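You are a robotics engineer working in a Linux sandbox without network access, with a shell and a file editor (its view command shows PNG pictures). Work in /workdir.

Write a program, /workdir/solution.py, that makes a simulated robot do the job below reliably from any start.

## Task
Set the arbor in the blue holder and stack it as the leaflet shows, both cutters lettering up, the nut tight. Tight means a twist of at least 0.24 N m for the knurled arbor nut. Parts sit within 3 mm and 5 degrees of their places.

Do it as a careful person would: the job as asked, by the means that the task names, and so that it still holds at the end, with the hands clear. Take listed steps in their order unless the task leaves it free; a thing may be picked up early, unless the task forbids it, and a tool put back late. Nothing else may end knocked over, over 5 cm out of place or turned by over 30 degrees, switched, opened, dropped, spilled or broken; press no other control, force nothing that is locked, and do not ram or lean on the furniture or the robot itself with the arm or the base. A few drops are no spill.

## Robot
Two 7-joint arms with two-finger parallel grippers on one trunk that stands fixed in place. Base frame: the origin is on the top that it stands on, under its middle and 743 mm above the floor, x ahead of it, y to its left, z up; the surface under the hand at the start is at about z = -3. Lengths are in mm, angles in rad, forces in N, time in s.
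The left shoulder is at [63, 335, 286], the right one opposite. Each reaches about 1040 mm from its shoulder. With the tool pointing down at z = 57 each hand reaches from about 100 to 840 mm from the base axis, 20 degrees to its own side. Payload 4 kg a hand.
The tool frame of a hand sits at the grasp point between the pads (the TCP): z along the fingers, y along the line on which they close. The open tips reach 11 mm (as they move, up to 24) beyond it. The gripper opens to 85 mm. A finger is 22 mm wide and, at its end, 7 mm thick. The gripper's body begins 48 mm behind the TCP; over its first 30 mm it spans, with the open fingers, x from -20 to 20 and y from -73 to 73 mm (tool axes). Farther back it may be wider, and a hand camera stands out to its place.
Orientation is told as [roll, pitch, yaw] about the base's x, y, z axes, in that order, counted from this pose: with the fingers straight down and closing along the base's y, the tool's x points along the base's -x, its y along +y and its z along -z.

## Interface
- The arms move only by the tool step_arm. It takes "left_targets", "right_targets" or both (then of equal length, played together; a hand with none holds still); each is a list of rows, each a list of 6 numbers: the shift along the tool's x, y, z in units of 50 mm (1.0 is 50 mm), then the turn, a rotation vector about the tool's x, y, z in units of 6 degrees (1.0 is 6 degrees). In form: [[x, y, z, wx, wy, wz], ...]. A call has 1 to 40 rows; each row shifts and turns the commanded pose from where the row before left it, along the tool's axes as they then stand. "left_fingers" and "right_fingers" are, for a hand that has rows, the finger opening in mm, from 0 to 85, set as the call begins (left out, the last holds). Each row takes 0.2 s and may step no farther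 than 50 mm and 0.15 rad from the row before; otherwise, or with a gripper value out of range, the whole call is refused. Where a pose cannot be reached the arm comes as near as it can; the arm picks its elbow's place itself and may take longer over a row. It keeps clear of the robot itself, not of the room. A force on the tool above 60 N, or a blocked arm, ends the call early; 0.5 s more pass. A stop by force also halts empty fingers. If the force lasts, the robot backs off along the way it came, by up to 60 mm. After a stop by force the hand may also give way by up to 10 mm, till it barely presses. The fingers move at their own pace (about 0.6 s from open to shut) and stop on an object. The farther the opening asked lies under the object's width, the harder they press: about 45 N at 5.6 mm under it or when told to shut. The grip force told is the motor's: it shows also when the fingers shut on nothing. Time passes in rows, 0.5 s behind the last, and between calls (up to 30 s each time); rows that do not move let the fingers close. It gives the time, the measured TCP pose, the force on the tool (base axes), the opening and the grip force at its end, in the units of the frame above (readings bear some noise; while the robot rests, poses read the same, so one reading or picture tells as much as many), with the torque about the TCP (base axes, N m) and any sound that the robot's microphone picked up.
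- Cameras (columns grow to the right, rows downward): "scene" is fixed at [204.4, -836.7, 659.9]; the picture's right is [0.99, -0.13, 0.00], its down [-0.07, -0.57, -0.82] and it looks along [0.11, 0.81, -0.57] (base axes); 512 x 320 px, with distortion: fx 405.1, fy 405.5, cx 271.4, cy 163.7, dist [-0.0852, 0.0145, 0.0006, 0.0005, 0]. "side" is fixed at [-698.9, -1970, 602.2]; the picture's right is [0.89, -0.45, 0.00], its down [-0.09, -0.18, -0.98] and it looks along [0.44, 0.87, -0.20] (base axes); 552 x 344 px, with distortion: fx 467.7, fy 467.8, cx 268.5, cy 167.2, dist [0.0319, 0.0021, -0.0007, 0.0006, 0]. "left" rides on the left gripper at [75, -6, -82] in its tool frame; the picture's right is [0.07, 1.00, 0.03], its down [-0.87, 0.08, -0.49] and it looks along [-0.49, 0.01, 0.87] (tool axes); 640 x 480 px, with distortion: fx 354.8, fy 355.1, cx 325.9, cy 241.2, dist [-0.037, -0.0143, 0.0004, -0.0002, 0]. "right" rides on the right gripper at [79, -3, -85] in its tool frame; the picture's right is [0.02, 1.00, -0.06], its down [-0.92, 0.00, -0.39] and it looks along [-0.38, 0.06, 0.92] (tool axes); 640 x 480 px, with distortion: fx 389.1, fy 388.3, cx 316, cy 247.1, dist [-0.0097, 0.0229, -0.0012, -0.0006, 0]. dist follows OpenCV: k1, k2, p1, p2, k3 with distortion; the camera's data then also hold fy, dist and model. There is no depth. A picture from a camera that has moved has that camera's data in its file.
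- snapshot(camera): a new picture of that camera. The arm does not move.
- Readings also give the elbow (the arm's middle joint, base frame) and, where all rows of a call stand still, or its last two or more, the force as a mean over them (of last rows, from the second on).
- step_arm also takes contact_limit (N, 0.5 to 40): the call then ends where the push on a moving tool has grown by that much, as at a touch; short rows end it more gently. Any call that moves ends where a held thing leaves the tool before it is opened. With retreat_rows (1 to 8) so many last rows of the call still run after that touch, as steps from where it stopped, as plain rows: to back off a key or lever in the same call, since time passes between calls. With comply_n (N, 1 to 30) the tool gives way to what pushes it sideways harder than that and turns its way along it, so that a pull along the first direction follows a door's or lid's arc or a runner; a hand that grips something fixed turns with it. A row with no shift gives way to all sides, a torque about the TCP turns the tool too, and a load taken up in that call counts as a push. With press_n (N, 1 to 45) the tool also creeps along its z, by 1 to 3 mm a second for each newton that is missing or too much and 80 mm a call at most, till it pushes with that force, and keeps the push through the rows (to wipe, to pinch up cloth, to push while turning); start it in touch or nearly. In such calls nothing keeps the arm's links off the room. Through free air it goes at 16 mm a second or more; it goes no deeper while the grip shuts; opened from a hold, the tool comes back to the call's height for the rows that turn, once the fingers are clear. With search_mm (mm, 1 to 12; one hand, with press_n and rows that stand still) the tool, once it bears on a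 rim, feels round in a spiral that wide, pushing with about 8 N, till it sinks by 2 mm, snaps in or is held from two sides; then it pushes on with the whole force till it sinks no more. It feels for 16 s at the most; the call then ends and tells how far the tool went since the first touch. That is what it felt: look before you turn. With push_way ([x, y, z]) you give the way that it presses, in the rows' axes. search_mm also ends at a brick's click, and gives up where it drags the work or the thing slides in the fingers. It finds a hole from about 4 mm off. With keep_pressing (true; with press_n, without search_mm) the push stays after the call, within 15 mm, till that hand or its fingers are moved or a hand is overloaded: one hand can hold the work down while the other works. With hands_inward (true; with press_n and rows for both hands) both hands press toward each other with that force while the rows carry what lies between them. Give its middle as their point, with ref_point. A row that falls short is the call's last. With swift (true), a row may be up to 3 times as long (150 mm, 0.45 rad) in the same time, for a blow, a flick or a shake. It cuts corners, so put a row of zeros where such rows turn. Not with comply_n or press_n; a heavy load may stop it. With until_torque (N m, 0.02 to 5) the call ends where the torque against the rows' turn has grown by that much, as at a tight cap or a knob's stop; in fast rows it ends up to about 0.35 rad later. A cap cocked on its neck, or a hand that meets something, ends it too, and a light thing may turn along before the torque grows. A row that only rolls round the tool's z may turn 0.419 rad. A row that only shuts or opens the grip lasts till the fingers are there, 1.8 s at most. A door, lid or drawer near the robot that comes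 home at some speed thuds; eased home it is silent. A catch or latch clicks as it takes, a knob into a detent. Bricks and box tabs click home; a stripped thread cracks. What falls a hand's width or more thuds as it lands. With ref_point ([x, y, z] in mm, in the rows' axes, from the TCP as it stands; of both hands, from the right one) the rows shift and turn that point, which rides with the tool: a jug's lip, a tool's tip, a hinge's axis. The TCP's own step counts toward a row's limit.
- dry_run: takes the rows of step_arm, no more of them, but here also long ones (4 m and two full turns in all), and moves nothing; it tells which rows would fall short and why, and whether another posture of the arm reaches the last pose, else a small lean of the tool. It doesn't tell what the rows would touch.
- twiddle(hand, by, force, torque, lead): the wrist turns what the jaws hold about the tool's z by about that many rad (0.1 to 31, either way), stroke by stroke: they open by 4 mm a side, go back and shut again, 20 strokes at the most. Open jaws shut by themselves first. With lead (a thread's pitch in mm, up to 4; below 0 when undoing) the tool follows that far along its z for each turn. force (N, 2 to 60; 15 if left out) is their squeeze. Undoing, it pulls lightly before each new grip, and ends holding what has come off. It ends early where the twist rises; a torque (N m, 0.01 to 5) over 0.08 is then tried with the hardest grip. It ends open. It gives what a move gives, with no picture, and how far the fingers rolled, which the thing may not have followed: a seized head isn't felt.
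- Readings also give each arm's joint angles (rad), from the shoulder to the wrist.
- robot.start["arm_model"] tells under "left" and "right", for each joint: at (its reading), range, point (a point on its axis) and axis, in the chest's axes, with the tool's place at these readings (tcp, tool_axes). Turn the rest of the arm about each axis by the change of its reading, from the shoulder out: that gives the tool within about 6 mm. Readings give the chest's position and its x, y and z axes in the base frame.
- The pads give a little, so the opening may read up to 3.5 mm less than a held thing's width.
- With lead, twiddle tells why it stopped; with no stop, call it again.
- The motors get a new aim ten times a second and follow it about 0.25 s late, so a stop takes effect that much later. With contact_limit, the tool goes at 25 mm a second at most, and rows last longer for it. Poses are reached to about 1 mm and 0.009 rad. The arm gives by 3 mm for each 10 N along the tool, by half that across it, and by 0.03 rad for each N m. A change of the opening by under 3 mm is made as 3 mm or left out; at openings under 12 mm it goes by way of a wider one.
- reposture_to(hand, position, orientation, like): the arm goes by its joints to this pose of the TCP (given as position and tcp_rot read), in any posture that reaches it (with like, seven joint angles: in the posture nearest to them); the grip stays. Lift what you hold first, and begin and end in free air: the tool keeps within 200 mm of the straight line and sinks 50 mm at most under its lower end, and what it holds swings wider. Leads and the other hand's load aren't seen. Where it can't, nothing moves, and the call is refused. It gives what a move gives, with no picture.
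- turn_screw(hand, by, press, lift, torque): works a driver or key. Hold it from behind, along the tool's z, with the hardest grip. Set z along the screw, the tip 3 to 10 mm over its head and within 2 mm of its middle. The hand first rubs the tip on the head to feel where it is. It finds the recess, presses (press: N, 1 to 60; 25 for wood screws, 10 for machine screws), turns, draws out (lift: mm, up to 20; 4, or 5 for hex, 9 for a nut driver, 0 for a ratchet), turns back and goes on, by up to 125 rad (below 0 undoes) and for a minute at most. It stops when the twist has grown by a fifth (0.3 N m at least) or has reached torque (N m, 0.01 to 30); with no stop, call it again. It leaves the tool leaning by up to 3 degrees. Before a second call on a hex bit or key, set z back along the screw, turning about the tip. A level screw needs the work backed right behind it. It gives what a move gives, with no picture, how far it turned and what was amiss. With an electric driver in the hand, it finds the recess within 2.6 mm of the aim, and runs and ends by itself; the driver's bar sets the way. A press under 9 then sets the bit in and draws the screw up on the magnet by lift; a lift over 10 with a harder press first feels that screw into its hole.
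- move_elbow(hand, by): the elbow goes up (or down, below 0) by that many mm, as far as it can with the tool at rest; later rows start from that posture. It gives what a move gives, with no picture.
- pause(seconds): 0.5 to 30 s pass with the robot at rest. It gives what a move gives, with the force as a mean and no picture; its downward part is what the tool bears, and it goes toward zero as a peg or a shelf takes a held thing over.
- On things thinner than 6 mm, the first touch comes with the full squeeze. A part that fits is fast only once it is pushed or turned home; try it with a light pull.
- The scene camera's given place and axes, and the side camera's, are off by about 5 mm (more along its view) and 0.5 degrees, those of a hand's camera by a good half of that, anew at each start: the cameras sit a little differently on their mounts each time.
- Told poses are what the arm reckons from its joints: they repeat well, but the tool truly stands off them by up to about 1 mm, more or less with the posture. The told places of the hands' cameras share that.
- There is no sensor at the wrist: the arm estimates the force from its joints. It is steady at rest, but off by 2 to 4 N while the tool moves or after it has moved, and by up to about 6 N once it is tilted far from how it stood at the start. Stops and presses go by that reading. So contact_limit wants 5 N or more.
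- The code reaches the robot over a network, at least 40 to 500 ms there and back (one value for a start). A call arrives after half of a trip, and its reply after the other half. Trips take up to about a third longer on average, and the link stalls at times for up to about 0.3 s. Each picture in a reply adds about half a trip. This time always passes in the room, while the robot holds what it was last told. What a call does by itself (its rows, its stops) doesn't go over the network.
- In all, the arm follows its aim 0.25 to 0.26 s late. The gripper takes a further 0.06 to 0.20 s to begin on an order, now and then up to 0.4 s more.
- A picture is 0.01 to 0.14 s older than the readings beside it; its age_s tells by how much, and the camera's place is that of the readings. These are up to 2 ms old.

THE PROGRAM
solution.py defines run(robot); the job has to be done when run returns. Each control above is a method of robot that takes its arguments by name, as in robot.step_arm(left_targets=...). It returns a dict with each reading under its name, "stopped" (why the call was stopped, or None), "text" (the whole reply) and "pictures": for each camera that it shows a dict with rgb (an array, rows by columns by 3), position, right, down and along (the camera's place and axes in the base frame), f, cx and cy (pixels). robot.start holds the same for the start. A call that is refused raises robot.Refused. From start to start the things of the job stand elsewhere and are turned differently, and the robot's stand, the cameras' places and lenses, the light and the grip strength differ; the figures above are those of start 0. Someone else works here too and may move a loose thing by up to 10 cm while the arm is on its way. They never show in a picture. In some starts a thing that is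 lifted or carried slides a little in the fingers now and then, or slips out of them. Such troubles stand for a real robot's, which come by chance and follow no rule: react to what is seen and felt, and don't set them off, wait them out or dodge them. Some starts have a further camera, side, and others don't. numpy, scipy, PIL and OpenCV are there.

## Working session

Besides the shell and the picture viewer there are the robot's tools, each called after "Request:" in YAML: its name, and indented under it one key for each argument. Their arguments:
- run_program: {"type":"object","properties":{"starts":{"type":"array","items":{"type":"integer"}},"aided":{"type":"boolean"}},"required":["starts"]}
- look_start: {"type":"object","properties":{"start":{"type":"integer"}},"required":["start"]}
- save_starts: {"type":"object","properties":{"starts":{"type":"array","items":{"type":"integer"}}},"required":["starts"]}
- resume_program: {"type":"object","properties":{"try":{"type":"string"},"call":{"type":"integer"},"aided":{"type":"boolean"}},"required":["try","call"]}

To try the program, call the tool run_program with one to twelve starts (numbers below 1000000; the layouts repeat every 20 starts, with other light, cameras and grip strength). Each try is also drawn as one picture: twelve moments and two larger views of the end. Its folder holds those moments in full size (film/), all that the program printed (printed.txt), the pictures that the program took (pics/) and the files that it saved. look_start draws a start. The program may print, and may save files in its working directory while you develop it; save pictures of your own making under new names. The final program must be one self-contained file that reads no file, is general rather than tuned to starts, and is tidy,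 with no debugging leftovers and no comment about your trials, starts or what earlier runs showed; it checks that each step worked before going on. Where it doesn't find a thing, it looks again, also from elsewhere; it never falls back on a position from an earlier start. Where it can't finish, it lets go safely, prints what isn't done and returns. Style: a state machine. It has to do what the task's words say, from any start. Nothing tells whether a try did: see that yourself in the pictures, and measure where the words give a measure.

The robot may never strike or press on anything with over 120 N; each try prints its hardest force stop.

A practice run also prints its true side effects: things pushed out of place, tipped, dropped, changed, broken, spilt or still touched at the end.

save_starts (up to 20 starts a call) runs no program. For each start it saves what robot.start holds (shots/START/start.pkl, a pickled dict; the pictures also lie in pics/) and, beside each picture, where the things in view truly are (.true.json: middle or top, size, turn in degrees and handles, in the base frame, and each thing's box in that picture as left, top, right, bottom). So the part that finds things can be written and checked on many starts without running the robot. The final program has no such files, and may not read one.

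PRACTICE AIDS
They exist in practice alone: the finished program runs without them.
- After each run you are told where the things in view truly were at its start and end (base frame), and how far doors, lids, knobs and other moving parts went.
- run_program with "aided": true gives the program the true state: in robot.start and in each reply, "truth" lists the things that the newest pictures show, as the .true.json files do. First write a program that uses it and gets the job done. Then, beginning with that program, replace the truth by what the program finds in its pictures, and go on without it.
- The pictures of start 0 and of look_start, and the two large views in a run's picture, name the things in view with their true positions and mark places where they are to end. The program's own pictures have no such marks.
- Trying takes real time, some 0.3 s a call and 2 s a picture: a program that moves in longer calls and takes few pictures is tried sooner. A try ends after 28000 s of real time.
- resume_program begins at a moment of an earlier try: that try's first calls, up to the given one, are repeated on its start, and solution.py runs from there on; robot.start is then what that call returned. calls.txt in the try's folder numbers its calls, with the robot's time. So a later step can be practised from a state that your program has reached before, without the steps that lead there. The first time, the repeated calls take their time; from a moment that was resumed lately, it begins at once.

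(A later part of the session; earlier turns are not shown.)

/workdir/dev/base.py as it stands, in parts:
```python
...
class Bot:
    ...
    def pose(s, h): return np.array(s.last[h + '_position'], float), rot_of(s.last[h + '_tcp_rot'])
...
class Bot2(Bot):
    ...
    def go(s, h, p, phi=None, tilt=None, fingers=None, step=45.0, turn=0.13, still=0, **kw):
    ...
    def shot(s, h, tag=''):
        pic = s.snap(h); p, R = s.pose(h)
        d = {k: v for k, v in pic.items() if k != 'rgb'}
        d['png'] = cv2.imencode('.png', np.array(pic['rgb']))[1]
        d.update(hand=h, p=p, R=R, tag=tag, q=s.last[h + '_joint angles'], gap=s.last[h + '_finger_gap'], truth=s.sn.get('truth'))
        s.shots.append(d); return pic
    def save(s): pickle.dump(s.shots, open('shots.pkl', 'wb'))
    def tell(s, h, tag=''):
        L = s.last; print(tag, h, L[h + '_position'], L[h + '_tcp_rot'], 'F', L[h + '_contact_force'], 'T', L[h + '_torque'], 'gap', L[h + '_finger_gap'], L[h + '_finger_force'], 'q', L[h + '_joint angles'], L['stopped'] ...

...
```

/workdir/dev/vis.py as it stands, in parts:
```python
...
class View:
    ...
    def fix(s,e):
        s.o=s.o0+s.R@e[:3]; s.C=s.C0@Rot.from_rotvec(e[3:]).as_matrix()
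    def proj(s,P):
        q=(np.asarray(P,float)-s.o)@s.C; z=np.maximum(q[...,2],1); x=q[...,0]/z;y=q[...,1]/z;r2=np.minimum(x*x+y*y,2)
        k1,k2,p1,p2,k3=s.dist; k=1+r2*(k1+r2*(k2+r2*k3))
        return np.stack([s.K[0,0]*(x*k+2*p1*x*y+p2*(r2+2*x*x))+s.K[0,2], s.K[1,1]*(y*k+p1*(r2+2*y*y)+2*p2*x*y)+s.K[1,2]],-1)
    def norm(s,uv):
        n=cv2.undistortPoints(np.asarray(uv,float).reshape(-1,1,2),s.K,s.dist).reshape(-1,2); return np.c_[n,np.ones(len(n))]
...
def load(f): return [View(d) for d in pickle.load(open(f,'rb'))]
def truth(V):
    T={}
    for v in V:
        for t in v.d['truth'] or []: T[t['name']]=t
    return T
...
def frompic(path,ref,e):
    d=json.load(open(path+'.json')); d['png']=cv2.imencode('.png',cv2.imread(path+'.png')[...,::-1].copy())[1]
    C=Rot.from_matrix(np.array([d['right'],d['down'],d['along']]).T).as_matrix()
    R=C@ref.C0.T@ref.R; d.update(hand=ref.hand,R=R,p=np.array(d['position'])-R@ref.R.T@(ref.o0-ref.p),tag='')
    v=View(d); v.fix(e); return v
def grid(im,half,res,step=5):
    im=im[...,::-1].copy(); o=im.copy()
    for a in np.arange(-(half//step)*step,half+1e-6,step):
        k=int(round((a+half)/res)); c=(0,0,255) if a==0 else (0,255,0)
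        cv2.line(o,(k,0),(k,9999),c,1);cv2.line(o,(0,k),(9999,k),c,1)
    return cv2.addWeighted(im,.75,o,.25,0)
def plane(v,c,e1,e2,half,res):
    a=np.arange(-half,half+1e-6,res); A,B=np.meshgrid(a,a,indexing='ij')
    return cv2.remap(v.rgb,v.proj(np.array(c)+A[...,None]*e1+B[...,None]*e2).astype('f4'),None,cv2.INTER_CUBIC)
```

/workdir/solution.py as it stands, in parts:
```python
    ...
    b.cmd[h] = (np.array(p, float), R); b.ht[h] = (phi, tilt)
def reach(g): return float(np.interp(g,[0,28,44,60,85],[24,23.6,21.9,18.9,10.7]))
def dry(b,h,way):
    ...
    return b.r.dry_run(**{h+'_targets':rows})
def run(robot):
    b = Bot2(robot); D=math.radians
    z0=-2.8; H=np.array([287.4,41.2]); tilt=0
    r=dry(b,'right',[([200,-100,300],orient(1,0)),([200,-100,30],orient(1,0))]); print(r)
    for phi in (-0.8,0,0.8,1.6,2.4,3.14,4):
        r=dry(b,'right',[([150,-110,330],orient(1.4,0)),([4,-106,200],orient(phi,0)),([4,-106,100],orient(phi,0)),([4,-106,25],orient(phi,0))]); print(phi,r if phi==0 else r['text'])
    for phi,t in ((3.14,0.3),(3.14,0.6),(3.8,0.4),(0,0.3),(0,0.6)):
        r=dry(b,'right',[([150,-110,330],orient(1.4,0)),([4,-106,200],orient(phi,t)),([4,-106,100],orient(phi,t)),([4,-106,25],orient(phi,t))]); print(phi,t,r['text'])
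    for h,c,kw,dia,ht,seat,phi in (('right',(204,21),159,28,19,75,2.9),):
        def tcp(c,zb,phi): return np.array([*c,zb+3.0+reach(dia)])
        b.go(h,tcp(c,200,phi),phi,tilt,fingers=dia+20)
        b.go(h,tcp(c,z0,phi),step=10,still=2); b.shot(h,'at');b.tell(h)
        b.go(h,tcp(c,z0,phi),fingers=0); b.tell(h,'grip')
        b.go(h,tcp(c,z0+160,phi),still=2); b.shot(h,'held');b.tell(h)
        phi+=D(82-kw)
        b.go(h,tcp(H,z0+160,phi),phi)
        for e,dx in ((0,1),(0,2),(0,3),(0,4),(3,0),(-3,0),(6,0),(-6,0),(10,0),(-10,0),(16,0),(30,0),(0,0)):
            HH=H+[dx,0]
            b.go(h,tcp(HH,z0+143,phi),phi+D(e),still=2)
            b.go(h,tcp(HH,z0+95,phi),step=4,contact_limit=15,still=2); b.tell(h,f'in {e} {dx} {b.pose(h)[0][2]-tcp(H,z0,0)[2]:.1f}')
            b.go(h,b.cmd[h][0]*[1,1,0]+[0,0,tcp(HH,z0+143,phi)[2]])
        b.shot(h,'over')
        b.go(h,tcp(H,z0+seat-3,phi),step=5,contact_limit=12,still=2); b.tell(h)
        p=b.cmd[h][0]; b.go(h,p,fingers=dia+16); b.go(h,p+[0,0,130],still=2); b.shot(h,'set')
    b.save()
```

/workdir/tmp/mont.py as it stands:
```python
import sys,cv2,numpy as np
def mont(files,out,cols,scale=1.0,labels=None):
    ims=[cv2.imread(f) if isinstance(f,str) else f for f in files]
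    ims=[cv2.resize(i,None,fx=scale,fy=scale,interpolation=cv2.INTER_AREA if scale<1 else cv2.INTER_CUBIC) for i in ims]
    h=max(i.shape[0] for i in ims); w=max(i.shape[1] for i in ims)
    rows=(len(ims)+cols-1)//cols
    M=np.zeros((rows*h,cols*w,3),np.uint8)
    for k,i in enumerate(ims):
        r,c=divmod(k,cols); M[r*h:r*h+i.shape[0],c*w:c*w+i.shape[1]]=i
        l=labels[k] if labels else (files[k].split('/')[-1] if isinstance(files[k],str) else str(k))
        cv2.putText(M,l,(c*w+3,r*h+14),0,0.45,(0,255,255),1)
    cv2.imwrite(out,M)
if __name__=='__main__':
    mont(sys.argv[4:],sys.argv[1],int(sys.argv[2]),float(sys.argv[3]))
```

```bash
cd /workdir; cp runs/011_start1/shots.pkl data/e3.pkl; grep -v MOVE runs/011_start1/printed.txt | sed 's/ q \[.*\]//; s/the force on the tool.*//' | cut -c1-900
```

```text
{'stopped': None, 'text': 'every row is in reach', 'every row is in reach': '', 'truth': [{'name': 'stub arbor', 'centre': [287.0, 41.0, 30.0], 'size': [42.0, 32.0, 210.0], 'yaw': 82.0, 'tilt': 0, 'foot_top_z': [-75.0, 135.0]}, {'name': 'short collar', 'centre': [287.0, 41.0, 41.0], 'size': [28.0, 28.0, 12.0], 'yaw': 83.0, 'tilt': 0, 'foot_top_z': [35.0, 47.0]}, {'name': 'large slab cutter', 'centre': [287.0, 41.0, 60.0], 'size': [50.0, 49.0, 25.0], 'yaw': 82.0, 'tilt': 0, 'foot_top_z': [47.0, 72.0]}, {'name': 'long collar', 'centre': [204.0, 21.0, 7.0], 'size': [28.0, 28.0, 19.0], 'yaw': 159.0, 'tilt': 0, 'foot_top_z': [-3.0, 16.0]}, {'name': 'small slab cutter', 'centre': [4.0, -106.0, 7.0], 'size': [40.0, 40.0, 20.0], 'yaw': 129.0, 'tilt': 0, 'foot_top_z': [-3.0, 17.0]}, {'name': 'running bush', 'centre': [304.0, -41.0, 4.0], 'size': [34.0, 34.0, 14.0], 'yaw': 45.0, 'tilt': 0, 'foot_t
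-0.8 every row is in reach
0 {'stopped': None, 'text': 'every row is in reach', 'every row is in reach': '', 'truth': [{'name': 'stub arbor', 'centre': [287.0, 41.0, 30.0], 'size': [42.0, 32.0, 210.0], 'yaw': 82.0, 'tilt': 0, 'foot_top_z': [-75.0, 135.0]}, {'name': 'short collar', 'centre': [287.0, 41.0, 41.0], 'size': [28.0, 28.0, 12.0], 'yaw': 83.0, 'tilt': 0, 'foot_top_z': [35.0, 47.0]}, {'name': 'large slab cutter', 'centre': [287.0, 41.0, 60.0], 'size': [50.0, 49.0, 25.0], 'yaw': 82.0, 'tilt': 0, 'foot_top_z': [47.0, 72.0]}, {'name': 'long collar', 'centre': [204.0, 21.0, 7.0], 'size': [28.0, 28.0, 19.0], 'yaw': 159.0, 'tilt': 0, 'foot_top_z': [-3.0, 16.0]}, {'name': 'small slab cutter', 'centre': [4.0, -106.0, 7.0], 'size': [40.0, 40.0, 20.0], 'yaw': 129.0, 'tilt': 0, 'foot_top_z': [-3.0, 17.0]}, {'name': 'running bush', 'centre': [304.0, -41.0, 4.0], 'size': [34.0, 34.0, 14.0], 'yaw': 45.0, 'tilt': 0, 'foot
0.8 every row is in reach
1.6 right hand would fall short: row 3, 4 (row 3: the arm would meet the robot's body; short by 4.0 mm and 0.0 rad; no clear posture reaches the last pose from here; it does with the tool turned by [-0.017, 0.524, 0.0] rad about the base axes)
2.4 every row is in reach
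3.14 every row is in reach
4 every row is in reach
3.14 0.3 right hand would fall short: row 4 (row 4: joint 4 at its end (1 is at the shoulder); short by 36.0 mm and 0.0 rad; no clear posture reaches the last pose from here; it does with the tool turned by [0.0, -0.262, 0.0] rad about the base axes)
3.14 0.6 right hand would fall short: row 4 (row 4: the arm would meet the robot's body; short by 6.0 mm and 0.0 rad; no clear posture reaches the last pose from here; it does with the tool turned by [0.157, 0.192, -0.105] rad about the base axes)
3.8 0.4 right hand would fall short: row 4 (row 4: the arm would meet the robot's body; short by 11.0 mm and 0.0 rad; no clear posture reaches the last pose from here; it does with the tool turned by [0.017, 0.244, -0.07] rad about the base axes)
0 0.3 every row is in reach
0 0.6 right hand would fall short: row 4 (row 4: the arm would meet the robot's body; short by 8.0 mm and 0.0 rad; no clear posture reaches the last pose from here; it does with the tool turned by [0.209, 0.0, 0.14] rad about the base axes)
 right [202.8, 20.1, 22.9] [-0.002, 0.002, -0.241] F [-2.2, 1.0, 0.6] T [-0.08, -0.33, -0.19] gap 47.6 0.1 None 
grip right [202.8, 20.0, 22.8] [-0.002, 0.002, -0.241] F [-2.1, 0.6, 0.9] T [-0.05, -0.29, -0.18] gap 28.1 44.4 None 
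 right [203.0, 20.2, 182.8] [-0.002, 0.002, -0.241] F [-0.5, -1.0, -1.0] T [0.35, -0.17, -0.25] gap 28.1 44.8 None 
in 0 1 93.5 right [287.5, 41.3, 117.3] [-0.004, 0.002, -1.582] F [-2.4, 1.1, -0.7] T [0.12, -0.45, -0.17] gap 28.1 44.8 None 
in 0 2 93.0 right [288.1, 41.1, 116.8] [-0.005, 0.002, -1.582] F [-4.0, 2.3, -0.2] T [0.08, -0.5, -0.13] gap 28.1 44.7 None 
in 0 3 93.3 right [288.3, 41.2, 117.1] [-0.005, 0.002, -1.582] F [-2.8, 0.4, 0.6] T [0.24, -0.13, -0.18] gap 28.1 45.2 None 
in 0 4 93.4 right [288.4, 41.2, 117.2] [-0.007, 0.0, -1.58] F [-4.4, 0.5, 0.8] T [0.21, -0.05, -0.16] gap 28.1 45.0 None 
in 3 0 94.4 right [287.9, 41.1, 118.2] [0.002, -0.003, -1.538] F [-4.0, 1.1, 0.6] T [0.24, -0.4, -0.05] gap 28.1 44.9 None 
in -3 0 94.9 right [288.1, 40.9, 118.7] [-0.002, 0.002, -1.639] F [-5.1, 1.8, -0.3] T [0.02, -0.28, 0.0] gap 28.1 45.0 None 
in 6 0 104.7 right [287.5, 41.2, 128.5] [0.003, 0.002, -1.492] F [-2.7, -0.4, 0.6] T [0.29, -0.26, -0.2] gap 28.1 45.0 stopped in row 13 (right hand): 
in -6 0 95.1 right [287.3, 41.5, 118.9] [0.002, 0.0, -1.69] F [-3.0, 0.3, 0.3] T [0.17, -0.34, -0.23] gap 28.1 45.0 None 
in 10 0 107.0 right [287.3, 41.2, 130.8] [0.004, 0.0, -1.417] F [-1.8, -0.9, 0.7] T [0.19, -0.27, -0.08] gap 28.1 44.1 stopped in row 12 (right hand): 
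in -10 0 105.1 right [287.4, 41.7, 128.9] [-0.003, -0.002, -1.751] F [-1.6, 0.0, 1.0] T [0.11, -0.19, -0.1] gap 28.1 44.8 stopped in row 12 (right hand): 
in 16 0 108.5 right [287.1, 41.3, 132.3] [-0.002, 0.0, -1.311] F [-2.5, 0.7, 1.9] T [0.03, -0.35, -0.03] gap 28.1 44.8 stopped in row 12 (right hand): 
in 30 0 108.7 right [287.3, 41.0, 132.5] [0.003, 0.002, -1.059] F [-1.8, 1.4, 2.0] T [-0.11, -0.27, -0.13] gap 28.1 45.1 stopped in row 12 (right hand): 
in 0 0 95.4 right [287.5, 40.6, 119.2] [0.0, 0.0, -1.585] F [-3.5, 2.5, 1.0] T [0.04, -0.28, -0.1] gap 28.1 44.5 None 
 right [287.7, 41.1, 97.8] [0.0, 0.0, -1.585] F [-3.3, 2.4, 3.0] T [0.15, -0.18, -0.23] gap 28.1 44.9 None 
```

```bash
cd /workdir; tail -1 runs/011_start1/calls.txt; python3 - <<'E'
s=open('solution.py').read(); i=s.index('def reach'); j=s.index('def run(')
open('dev/base.py','a').write(s[i:j])
E
cat dev/base.py > solution.py; cat >> solution.py <<'E'
def run(robot):
    b = Bot2(robot); D=math.radians
    z0=-2.8; H=np.array([287.4,41.2]); tilt=0
    for h,c,kw,dia,ht,seat,phi in (('right',(4,-106),129,40,20,94,3.14),('right',(304,-41),82,34,14,114,-1.3),('right',(217,152),82,34,17,128,2.3)):
        def tcp(c,zb,phi): return np.array([*c,zb+2.0+reach(dia)])
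        b.go(h,tcp((170,-110),200,phi),phi,tilt,fingers=dia+20)
        b.go(h,tcp(c,200,phi),phi,tilt,fingers=dia+20)
        b.go(h,tcp(c,z0,phi),step=10,still=2); b.shot(h,'at');b.tell(h)
        b.go(h,tcp(c,z0,phi),fingers=0); b.tell(h,'grip')
        b.go(h,tcp(c,z0+160,phi),still=2); b.shot(h,'held');b.tell(h)
        b.go(h,tcp((170,-110),200,phi))
        phi+=D(82-kw)
        b.go(h,tcp(H,z0+160,phi),phi)
        b.go(h,tcp(H,z0+143,phi),phi,still=2);b.shot(h,'over')
        b.go(h,tcp(H,z0+seat-5,phi),step=3,contact_limit=8,still=2); b.tell(h,f'in {b.pose(h)[0][2]-tcp(H,z0,0)[2]:.1f}')
        if ht==17:
            b.shot(h,'on')
            for k in range(6):
                b.last=robot.twiddle(hand=h,by=12,force=20,torque=0.4,lead=2.0); b.tell(h,f'tw {b.pose(h)[0][2]-tcp(H,z0,0)[2]:.1f}')
                print({k:v for k,v in b.last.items() if not k.startswith(('left','right_','chest','truth','text'))}); print([l for l in b.last['text'].split('\n') if not l.startswith(('left_','right_','chest'))])
                b.shot(h,'tw'); print([t for t in b.sn['truth'] if 'nut' in t['name']])
                if b.last['stopped']: break
            b=Bot3(b)
        p=b.cmd[h][0]; b.go(h,p,fingers=dia+16); b.go(h,p+[0,0,100],still=2); b.shot(h,'set')
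    b.save()
def Bot3(b):
    h='right'; p,R=b.pose(h); b.cmd[h]=(p,R); b.ht[h]=(math.atan2(R[1,0],R[0,0]),0); return b
E
```

```text
157 245.8 s snapshot
```

Request:
resume_program:
  try: "011_start1"
  call: 157
  aided: true

```text
start 1: the program ran to its end; ended at 543 s after 55 calls; force stops 0; side effects: none; picture: runs/012_start1/film.png
truly, at the start (base frame, mm): stub arbor middle [382.0, 52.0, 102.0], turned 88.0 degrees; short collar middle [206.0, 367.0, 3.0], turned 107.0 degrees; large slab cutter middle [232.0, -283.0, 10.0], turned 48.0 degrees; long collar middle [204.0, 21.0, 7.0], turned 159.0 degrees; small slab cutter middle [4.0, -106.0, 7.0], turned 129.0 degrees; running bush middle [304.0, -41.0, 4.0], turned 45.0 degrees; knurled arbor nut middle [217.0, 152.0, 6.0], turned -172.0 degrees; leaflet middle [555.0, 64.0, 132.0], turned -89.0 degrees; arbor block middle [360.0, 173.0, 24.0], turned -39.0 degrees; micrometer case middle [542.0, -418.0, 13.0], turned -64.0 degrees
truly, at the end (base frame, mm): stub arbor middle [287.0, 41.0, 30.0], turned 83.0 degrees; large slab cutter middle [287.0, 41.0, 60.0], turned 83.0 degrees; long collar middle [287.0, 41.0, 82.0], turned 85.0 degrees; small slab cutter middle [287.0, 41.0, 101.0], turned 84.0 degrees; running bush middle [287.0, 41.0, 118.0], turned 48.0 degrees; knurled arbor nut middle [287.0, 41.0, 133.0], turned 173.0 degrees; arbor block middle [360.0, 173.0, 24.0], turned -39.0 degrees; leaflet middle [555.0, 64.0, 132.0], turned -89.0 degrees
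topped in row 4 (right hand): the force on the tool changed by as much as was asked; the commanded pose now lies on the row's line, as far along as the tool got
in 136.3 right [287.2, 40.8, 158.5] [0.0, 0.002, -0.839] F [0.1, -0.9, 0.4] T [0.32, -0.04, -0.13] gap 33.3 44.6 q [-1.632, -0.579, -2.325, 1.758, -0.49, 1.019, 1.792] stopped in row 4 (right hand): the force on the tool changed by as much as was asked; the commanded pose now lies on the row's line, as far along as the tool got 
tw 133.4 right [286.5, 41.0, 155.6] [-0.007, 0.007, 2.88] F [-0.3, 0.7, -0.4] T [0.09, 0.02, -0.29] gap 50.4 0.1 q [-1.377, -0.89, -1.731, 1.763, -0.916, 1.318, -0.403] None 
{'stopped': None, 't': 380.9, 'fingers rolled': 12.008, 'strokes': 5, 'pictures': {}}
['t: 380.9', 'fingers rolled: 12.008', 'strokes: 5']
[{'name': 'knurled arbor nut', 'centre': [287.0, 41.0, 140.0], 'size': [34.0, 34.0, 17.0], 'yaw': -139.0, 'tilt': 0, 'foot_top_z': [131.0, 148.0]}]
tw 132.3 right [287.4, 36.8, 154.5] [0.021, 0.002, -1.414] F [-0.7, -1.0, -0.8] T [0.22, -0.25, -0.06] gap 49.7 0.0 q [-1.88, -0.482, -2.726, 1.799, -0.227, 0.894, 0.979] None 
{'stopped': None, 't': 443.4, 'fingers rolled': 10.577, 'strokes': 4, 'pictures': {}}
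['t: 443.4', 'fingers rolled: 10.577', 'strokes: 4']
[{'name': 'knurled arbor nut', 'centre': [287.0, 41.0, 137.0], 'size': [34.0, 34.0, 17.0], 'yaw': -24.0, 'tilt': 0, 'foot_top_z': [129.0, 146.0]}]
tw 132.3 right [286.0, 41.9, 154.5] [-0.013, 0.014, 2.3] F [-0.6, -1.1, -0.6] T [0.29, -0.26, -0.18] gap 50.4 0.1 q [-1.368, -0.89, -1.735, 1.761, -0.908, 1.307, -0.997] None 
{'stopped': None, 't': 499.9, 'fingers rolled': 12.008, 'strokes': 5, 'pictures': {}}
['t: 499.9', 'fingers rolled: 12.008', 'strokes: 5']
[{'name': 'knurled arbor nut', 'centre': [287.0, 41.0, 134.0], 'size': [34.0, 34.0, 17.0], 'yaw': 9.0, 'tilt': 0, 'foot_top_z': [126.0, 143.0]}]
tw 131.5 right [287.0, 41.0, 153.7] [0.014, -0.007, -1.166] F [-1.2, 0.7, -0.4] T [-0.05, -0.35, -0.25] gap 50.4 0.0 q [-1.672, -0.559, -2.412, 1.773, -0.429, 0.967, 1.403] the twist at the wrist rose to the torque asked for 
{'stopped': 'the twist at the wrist rose to the torque asked for', 't': 540.0, 'fingers rolled': 3.351, 'strokes': 4, 'pictures': {}}
['t: 540.0', 'fingers rolled: 3.351', 'strokes: 4', 'stopped: the twist at the wrist rose to the torque asked for']
[{'name': 'knurled arbor nut', 'centre': [287.0, 41.0, 133.0], 'size': [34.0, 34.0, 17.0], 'yaw': 173.0, 'tilt': 0, 'foot_top_z': [125.0, 142.0]}]
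```

```bash
cd /workdir; cp runs/012_start1/shots.pkl data/e4.pkl; grep -v MOVE runs/012_start1/printed.txt | sed 's/ q \[.*\]//; s/the force on the tool.*//' | cut -c1-200 | head -12;  python3 tmp/mont.py tmp/m1.png 5 0.6 $(ls runs/012_start1/pics/*.png | tail -17 )
```

```text
 right [4.0, -106.0, 26.0] [-0.007, -0.002, -0.005] F [-1.2, 0.0, -0.2] T [0.06, -0.33, -0.31] gap 60.8 0.1 None 
grip right [3.8, -105.5, 26.3] [-0.002, 0.0, -0.005] F [-1.2, -0.5, 0.1] T [0.29, -0.37, -0.2] gap 40.0 44.5 None 
 right [4.2, -106.1, 181.9] [0.0, 0.002, 0.004] F [-0.1, -1.0, -1.9] T [0.18, -0.09, -0.13] gap 40.0 44.5 None 
in 98.5 right [287.3, 41.1, 120.0] [0.002, 0.0, -0.817] F [-1.7, -2.3, 0.7] T [0.37, -0.26, -0.13] gap 40.0 44.7 stopped in row 17 (right hand): 
 right [302.9, -40.8, 22.4] [-0.001, 0.002, 1.843] F [-1.1, 0.0, -0.4] T [0.09, -0.31, -0.04] gap 52.8 0.0 None 
grip right [303.1, -40.6, 22.7] [-0.001, 0.0, 1.843] F [-1.5, 0.0, -0.2] T [0.06, -0.27, -0.06] gap 33.5 44.6 None 
 right [303.2, -40.6, 182.5] [-0.001, 0.0, 1.843] F [-1.6, -0.1, -1.2] T [0.13, -0.42, -0.08] gap 33.5 45.5 None 
in 114.3 right [286.9, 42.1, 136.5] [-0.001, 0.0, 1.843] F [-2.6, 0.0, 1.3] T [0.02, -0.58, -0.05] gap 33.5 44.7 stopped in row 13 (right hand): 
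 right [216.3, 151.6, 21.3] [-0.002, 0.005, -0.84] F [-2.3, 0.3, 0.5] T [0.08, -0.35, -0.07] gap 54.3 0.1 None 
grip right [216.3, 151.8, 21.6] [-0.002, 0.005, -0.84] F [-1.8, 0.3, 0.9] T [0.1, -0.31, -0.12] gap 33.3 44.4 None 
 right [217.1, 151.9, 181.8] [0.0, 0.0, -0.84] F [-0.3, 0.6, -2.3] T [0.0, -0.03, -0.07] gap 33.3 45.3 None 
in 136.3 right [287.2, 40.8, 158.5] [0.0, 0.002, -0.839] F [0.1, -0.9, 0.4] T [0.32, -0.04, -0.13] gap 33.3 44.6 stopped in row 4 (right hand): 
```

View /workdir/tmp/m1.png

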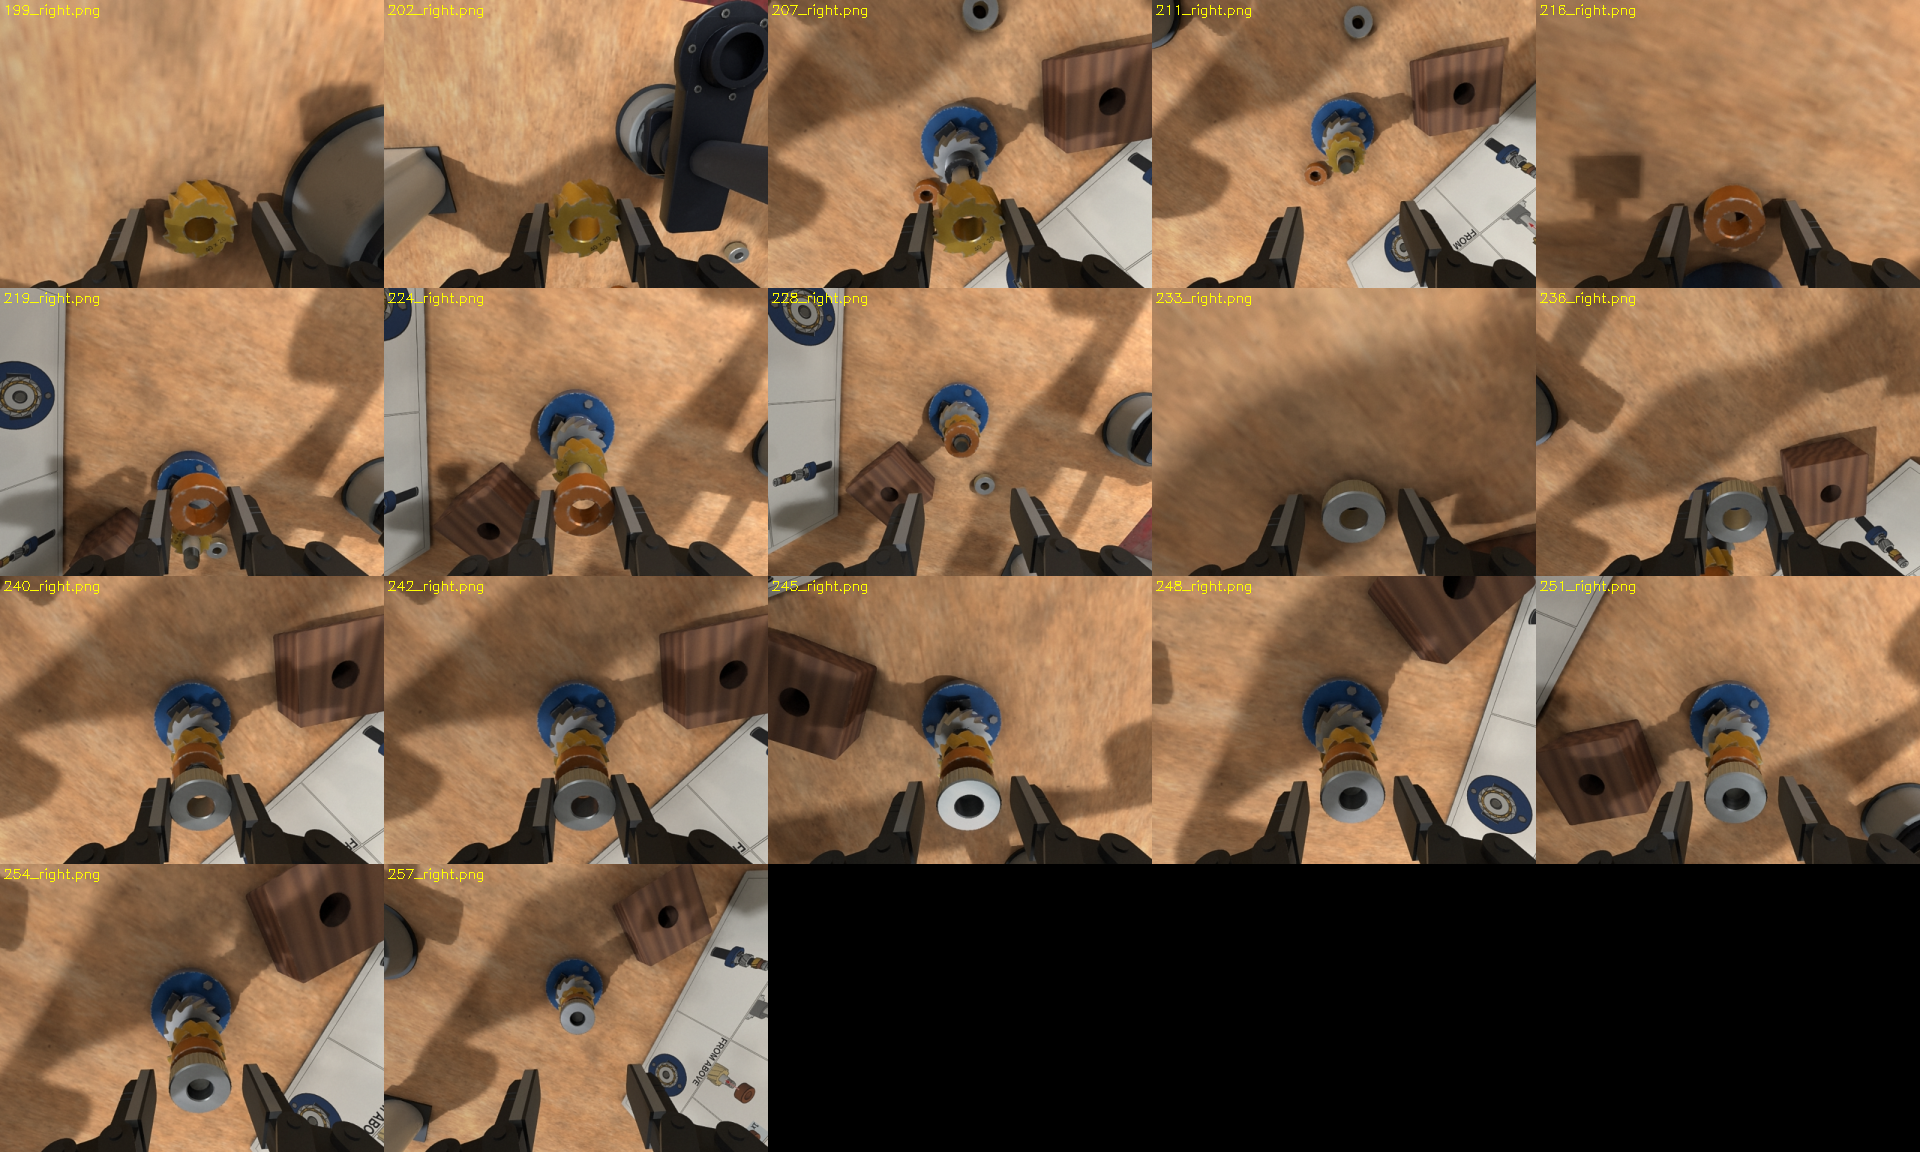

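```bash
cd /workdir
cat > tmp/map.py <<'E'
import sys; sys.path.insert(0,'dev')
from vis import *
import time
from scipy import ndimage as ndi
cal=pickle.load(open('data/cal.pkl','rb'))
def get(s):
    V=load(f'data/s{s}.pkl');T=truth(V)
    V=[v for v in V if v.tag in('survey','spin')]
    for v in V:v.fix(cal[s,v.hand][0])
    for v in V:
        m=np.full((480,640),255,np.uint8)
        for sg in(-1,1):
            P=np.array([[x,sg*y,z] for x in(-15,15) for y,z in((39,14),(56,14),(39,-40),(80,-40),(78,-20))])
            cv2.fillConvexPoly(m,cv2.convexHull(v.proj(v.p+P@v.R.T).astype(np.int32)),0)
        v.mask=m
    return V,T,(cal[s,'left'][1]+cal[s,'right'][1])/2
def G(res,z):
    X,Y=np.meshgrid(np.arange(-200,800,res),np.arange(-650,800,res),indexing='ij');return np.stack([X,Y,0*X+z],-1)
bl=lambda a,s:cv2.GaussianBlur(a,(0,0),s)
def tablemaps(V,z0):
    P=G(2,z0);Ts=[];Ms=[];Cs=[]
    for v in V:
        uv=v.proj(P).astype('f4');L=np.log(bl(v.rgb.astype('f4'),0.7)+8)
        L=cv2.remap(L,uv,None,1,borderMode=cv2.BORDER_REPLICATE);m=cv2.remap(v.mask,uv,None,0)>0
        g=L[...,0]+L[...,1];b=bl(g,0.6)-bl(g,1.8);b=b/np.sqrt(bl(b*b,1.5)+1e-5)*m
        Ts.append(b);Ms.append(m);Cs.append(np.dstack([L[...,0]-L[...,1],L[...,1]-L[...,2]]))
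    S=sum(Ts);out=[]
    for b,m,c in zip(Ts,Ms,Cs):
        o=S-b;ncc=bl(o*b,3)/np.sqrt(bl(o*o,3)*bl(b*b,3)+1e-6)
        sure=(ncc>0.8)&m;med=np.median(c[sure],0)
        d=np.linalg.norm(bl(c,1)-med,axis=2)/np.linalg.norm(med)
        t=(ncc>0.5)&m&(d<0.35)
        out.append(cv2.morphologyEx(t.astype('u1'),cv2.MORPH_OPEN,np.ones((7,7),'u1')))
    return out,Ms
def heights(V,tab,z0):
    P=G(5,0)[...,:2];H=np.full(P.shape[:2],400.)
    for z in np.arange(300,-1,-10):
        n=0
        for v,t in zip(V,tab):
            Q=v.o[:2]+(P-v.o[:2])*(v.o[2]-z0)/(v.o[2]-z0-z)
            n=n+cv2.remap(t,((Q-[-200,-650])/2)[...,::-1].astype('f4'),None,0)
        H[n>=2]=z
    return H
if __name__=='__main__':
    o=[]
    for s in map(int,sys.argv[1:]):
        V,T,z0=get(s);t=time.time();tab,Ms=tablemaps(V,z0);H=heights(V,tab,z0);print(time.time()-t)
        im=cv2.applyColorMap((np.sqrt(H/400)*255).astype('u1'),cv2.COLORMAP_JET);im=cv2.resize(im,None,fx=2,fy=2,interpolation=0)
        for n,t in T.items():
            c=t['centre'];sz=t['size'] if t['tilt']!=90 else [t['size'][0],t['size'][2]]
            cv2.polylines(im,[cv2.boxPoints((((c[1]+650)/2.5,(c[0]+200)/2.5),(sz[1]/2.5,sz[0]/2.5),-t['yaw'])).astype('i4')],1,(255,255,255))
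        o.append(im[::-1,::-1].copy())
    mont(o,'tmp/m1.png',3,1,sys.argv[1:])
E
python3 tmp/map.py 1 3 8 10 12 13 14 19 20
```

```text
1.2786445617675781
1.2075774669647217
1.1652450561523438
1.1737730503082275
1.1698780059814453
1.1353275775909424
1.1550657749176025
1.1695184707641602
1.2006173133850098
```

View /workdir/tmp/m1.png

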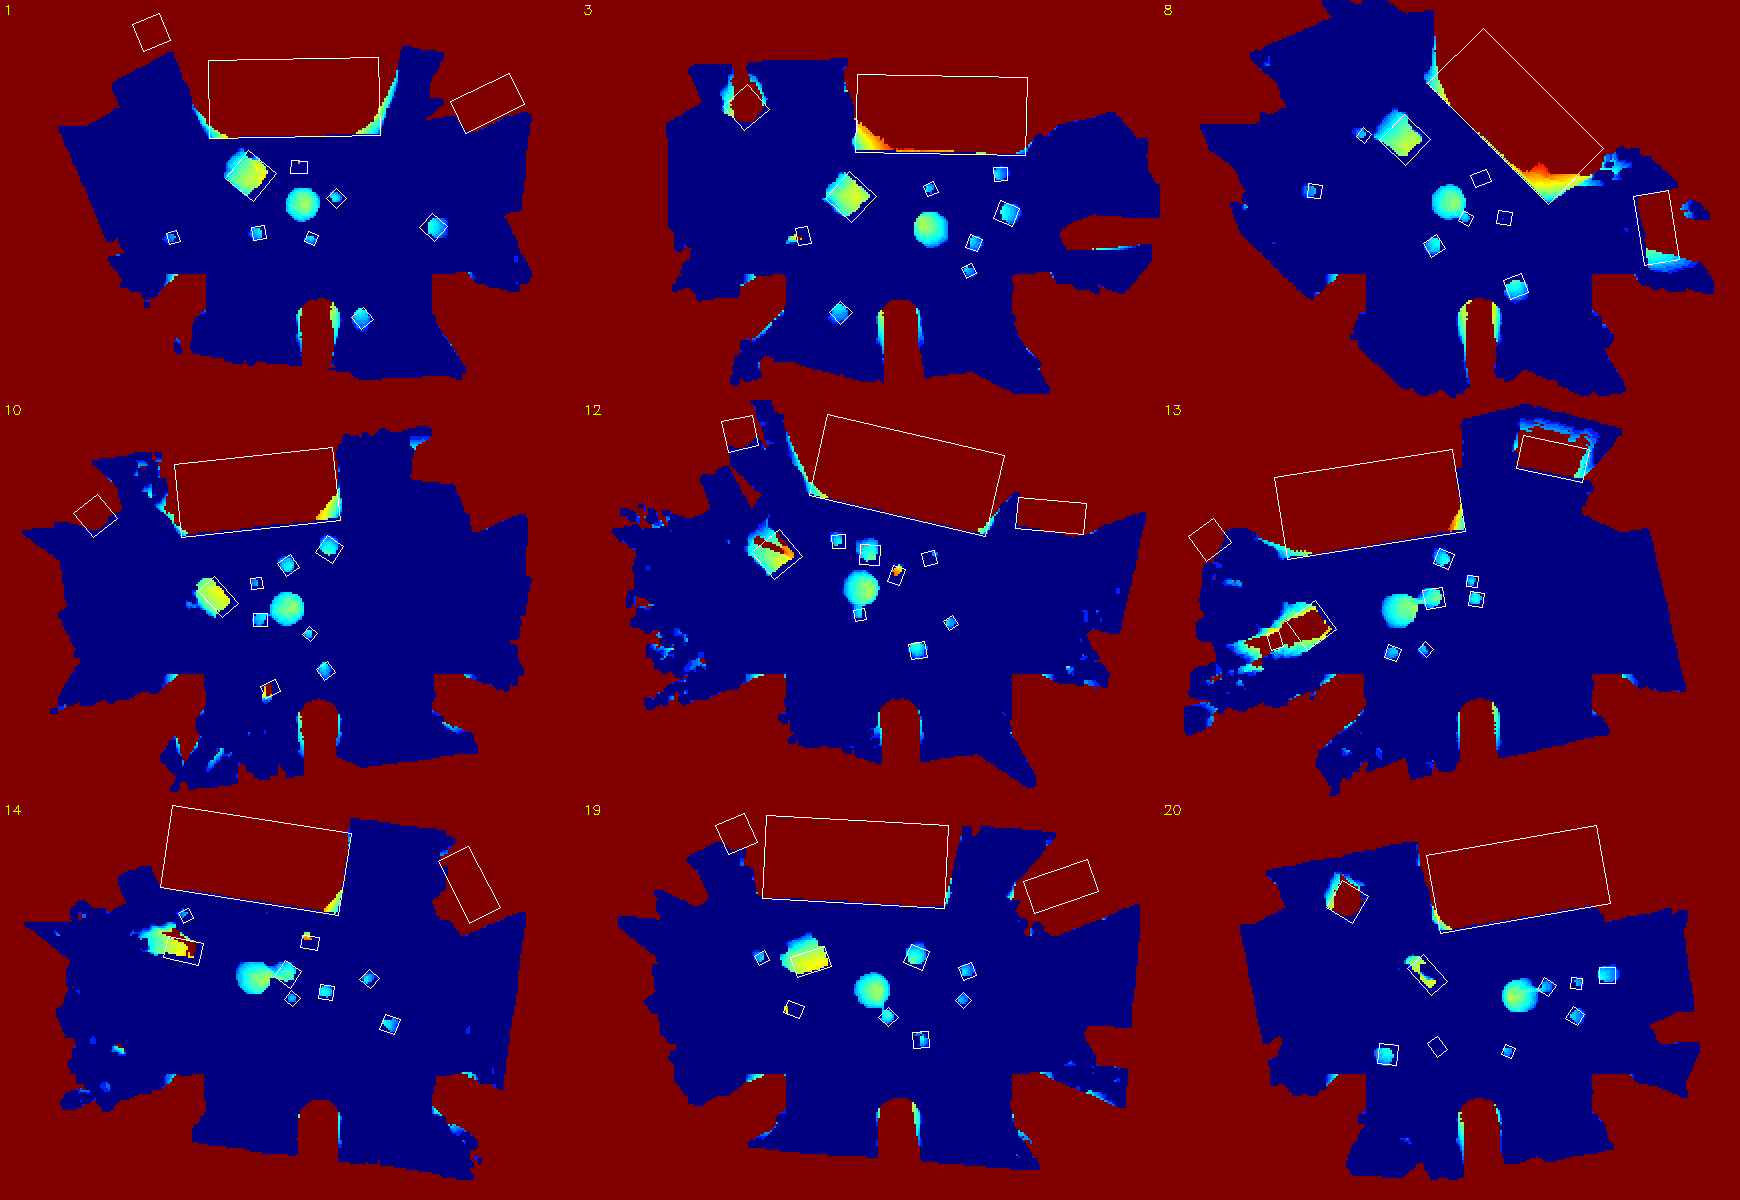

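```bash
cd /workdir; cat > tmp/det.py <<'E'
import sys; sys.path.insert(0,'dev'); sys.path.insert(0,'tmp')
from map import *
PARTS={'short collar':(14,12),'large slab cutter':(25,25),'long collar':(14,19),'small slab cutter':(20,20),'running bush':(17,14),'knurled arbor nut':(17,17)}
o=[]
for s in [1,2,3,4,5,7,8,9,10,11,12,13,14,15,16,17,18,19,20]:
    V,T,z0=get(s)
    for n,(R,h) in list(PARTS.items())+[('stub arbor',(21,110)),('stub arbor',(21,210))]:
        c=T[n]['centre'];ims=[]
        for v in V:
            if v.top(c,z0+h,20,2,v.mask,0).min()>0: ims.append(v.top(c,z0+h,29.5,0.5))
        o.append(np.median(ims,0).astype('u1')[...,::-1] if ims else np.zeros((119,119,3),'u1'))
        o[-1]=o[-1].copy();cv2.putText(o[-1],str(len(ims)),(95,114),0,.4,(255,255,255))
mont(o,'tmp/m1.png',16,1,['']*len(o))
E
python3 tmp/det.py
```

```text
(no output)
```

View /workdir/tmp/m1.png

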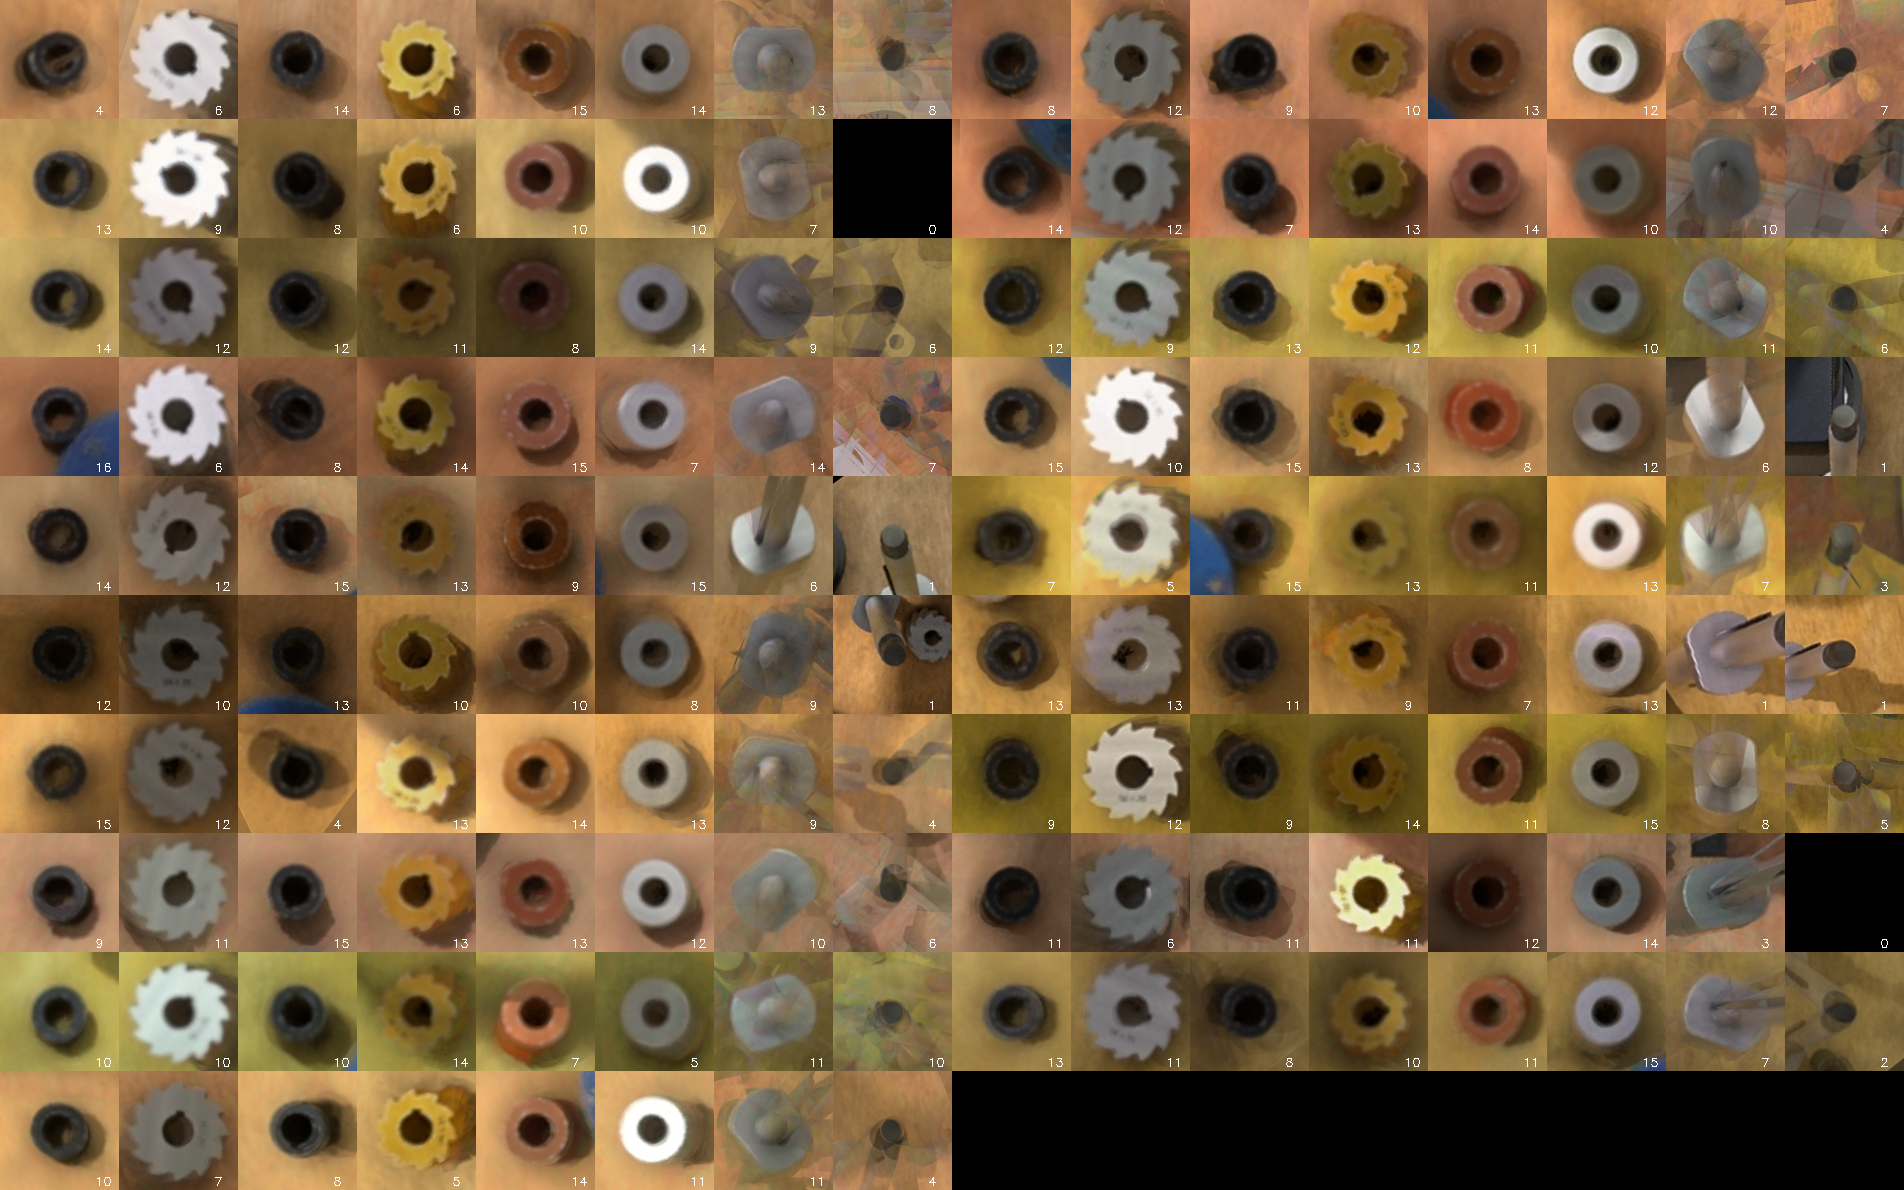

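```bash
cd /workdir; cat > tmp/g2.py <<'E'
import sys; sys.path.insert(0,'dev')
from vis import *
cal=pickle.load(open('data/cal.pkl','rb'));V=load('data/s1.pkl')
E={k:load(f'data/e{k}.pkl') for k in(1,2,3,4)}
for v in V+sum(E.values(),[]):v.fix(cal[1,v.hand][0])
ref={v.hand:v for v in V}
P=lambda n:frompic('runs/004_start1/pics/'+n,ref[n[4:]],cal[1,n[4:]][0])
z0=-2.8
def pf(v,c,h,yaw,half,step=5):
    a=math.radians(yaw);ex=np.array([math.cos(a),math.sin(a),0]);ey=np.array([-math.sin(a),math.cos(a),0])
    return grid(plane(v,[*c,z0+h],-ey,ex,half,half/320),half,half/320,step)
o=[pf(E[2][9],(232,-283),25,48,27),pf(E[4][0],(4,-106),20,129,22),pf(E[2][1],(206,367),12,107,16,2),pf(P('014_left'),(204,21),19,159,16,2),
pf(P('019_left'),(217,152),17,0,20,2),pf(P('030_left'),(304,-41),14,0,20,2),pf(E[1][2],(287.4,41.2),24,82,45),pf(P('030_left'),(287.4,41.2),35,82,45),pf(E[1][6],(287.4,41.2),35,82,45)]
mont(o,'tmp/m1.png',3)
E
python3 tmp/g2.py
```

```text
(no output)
```

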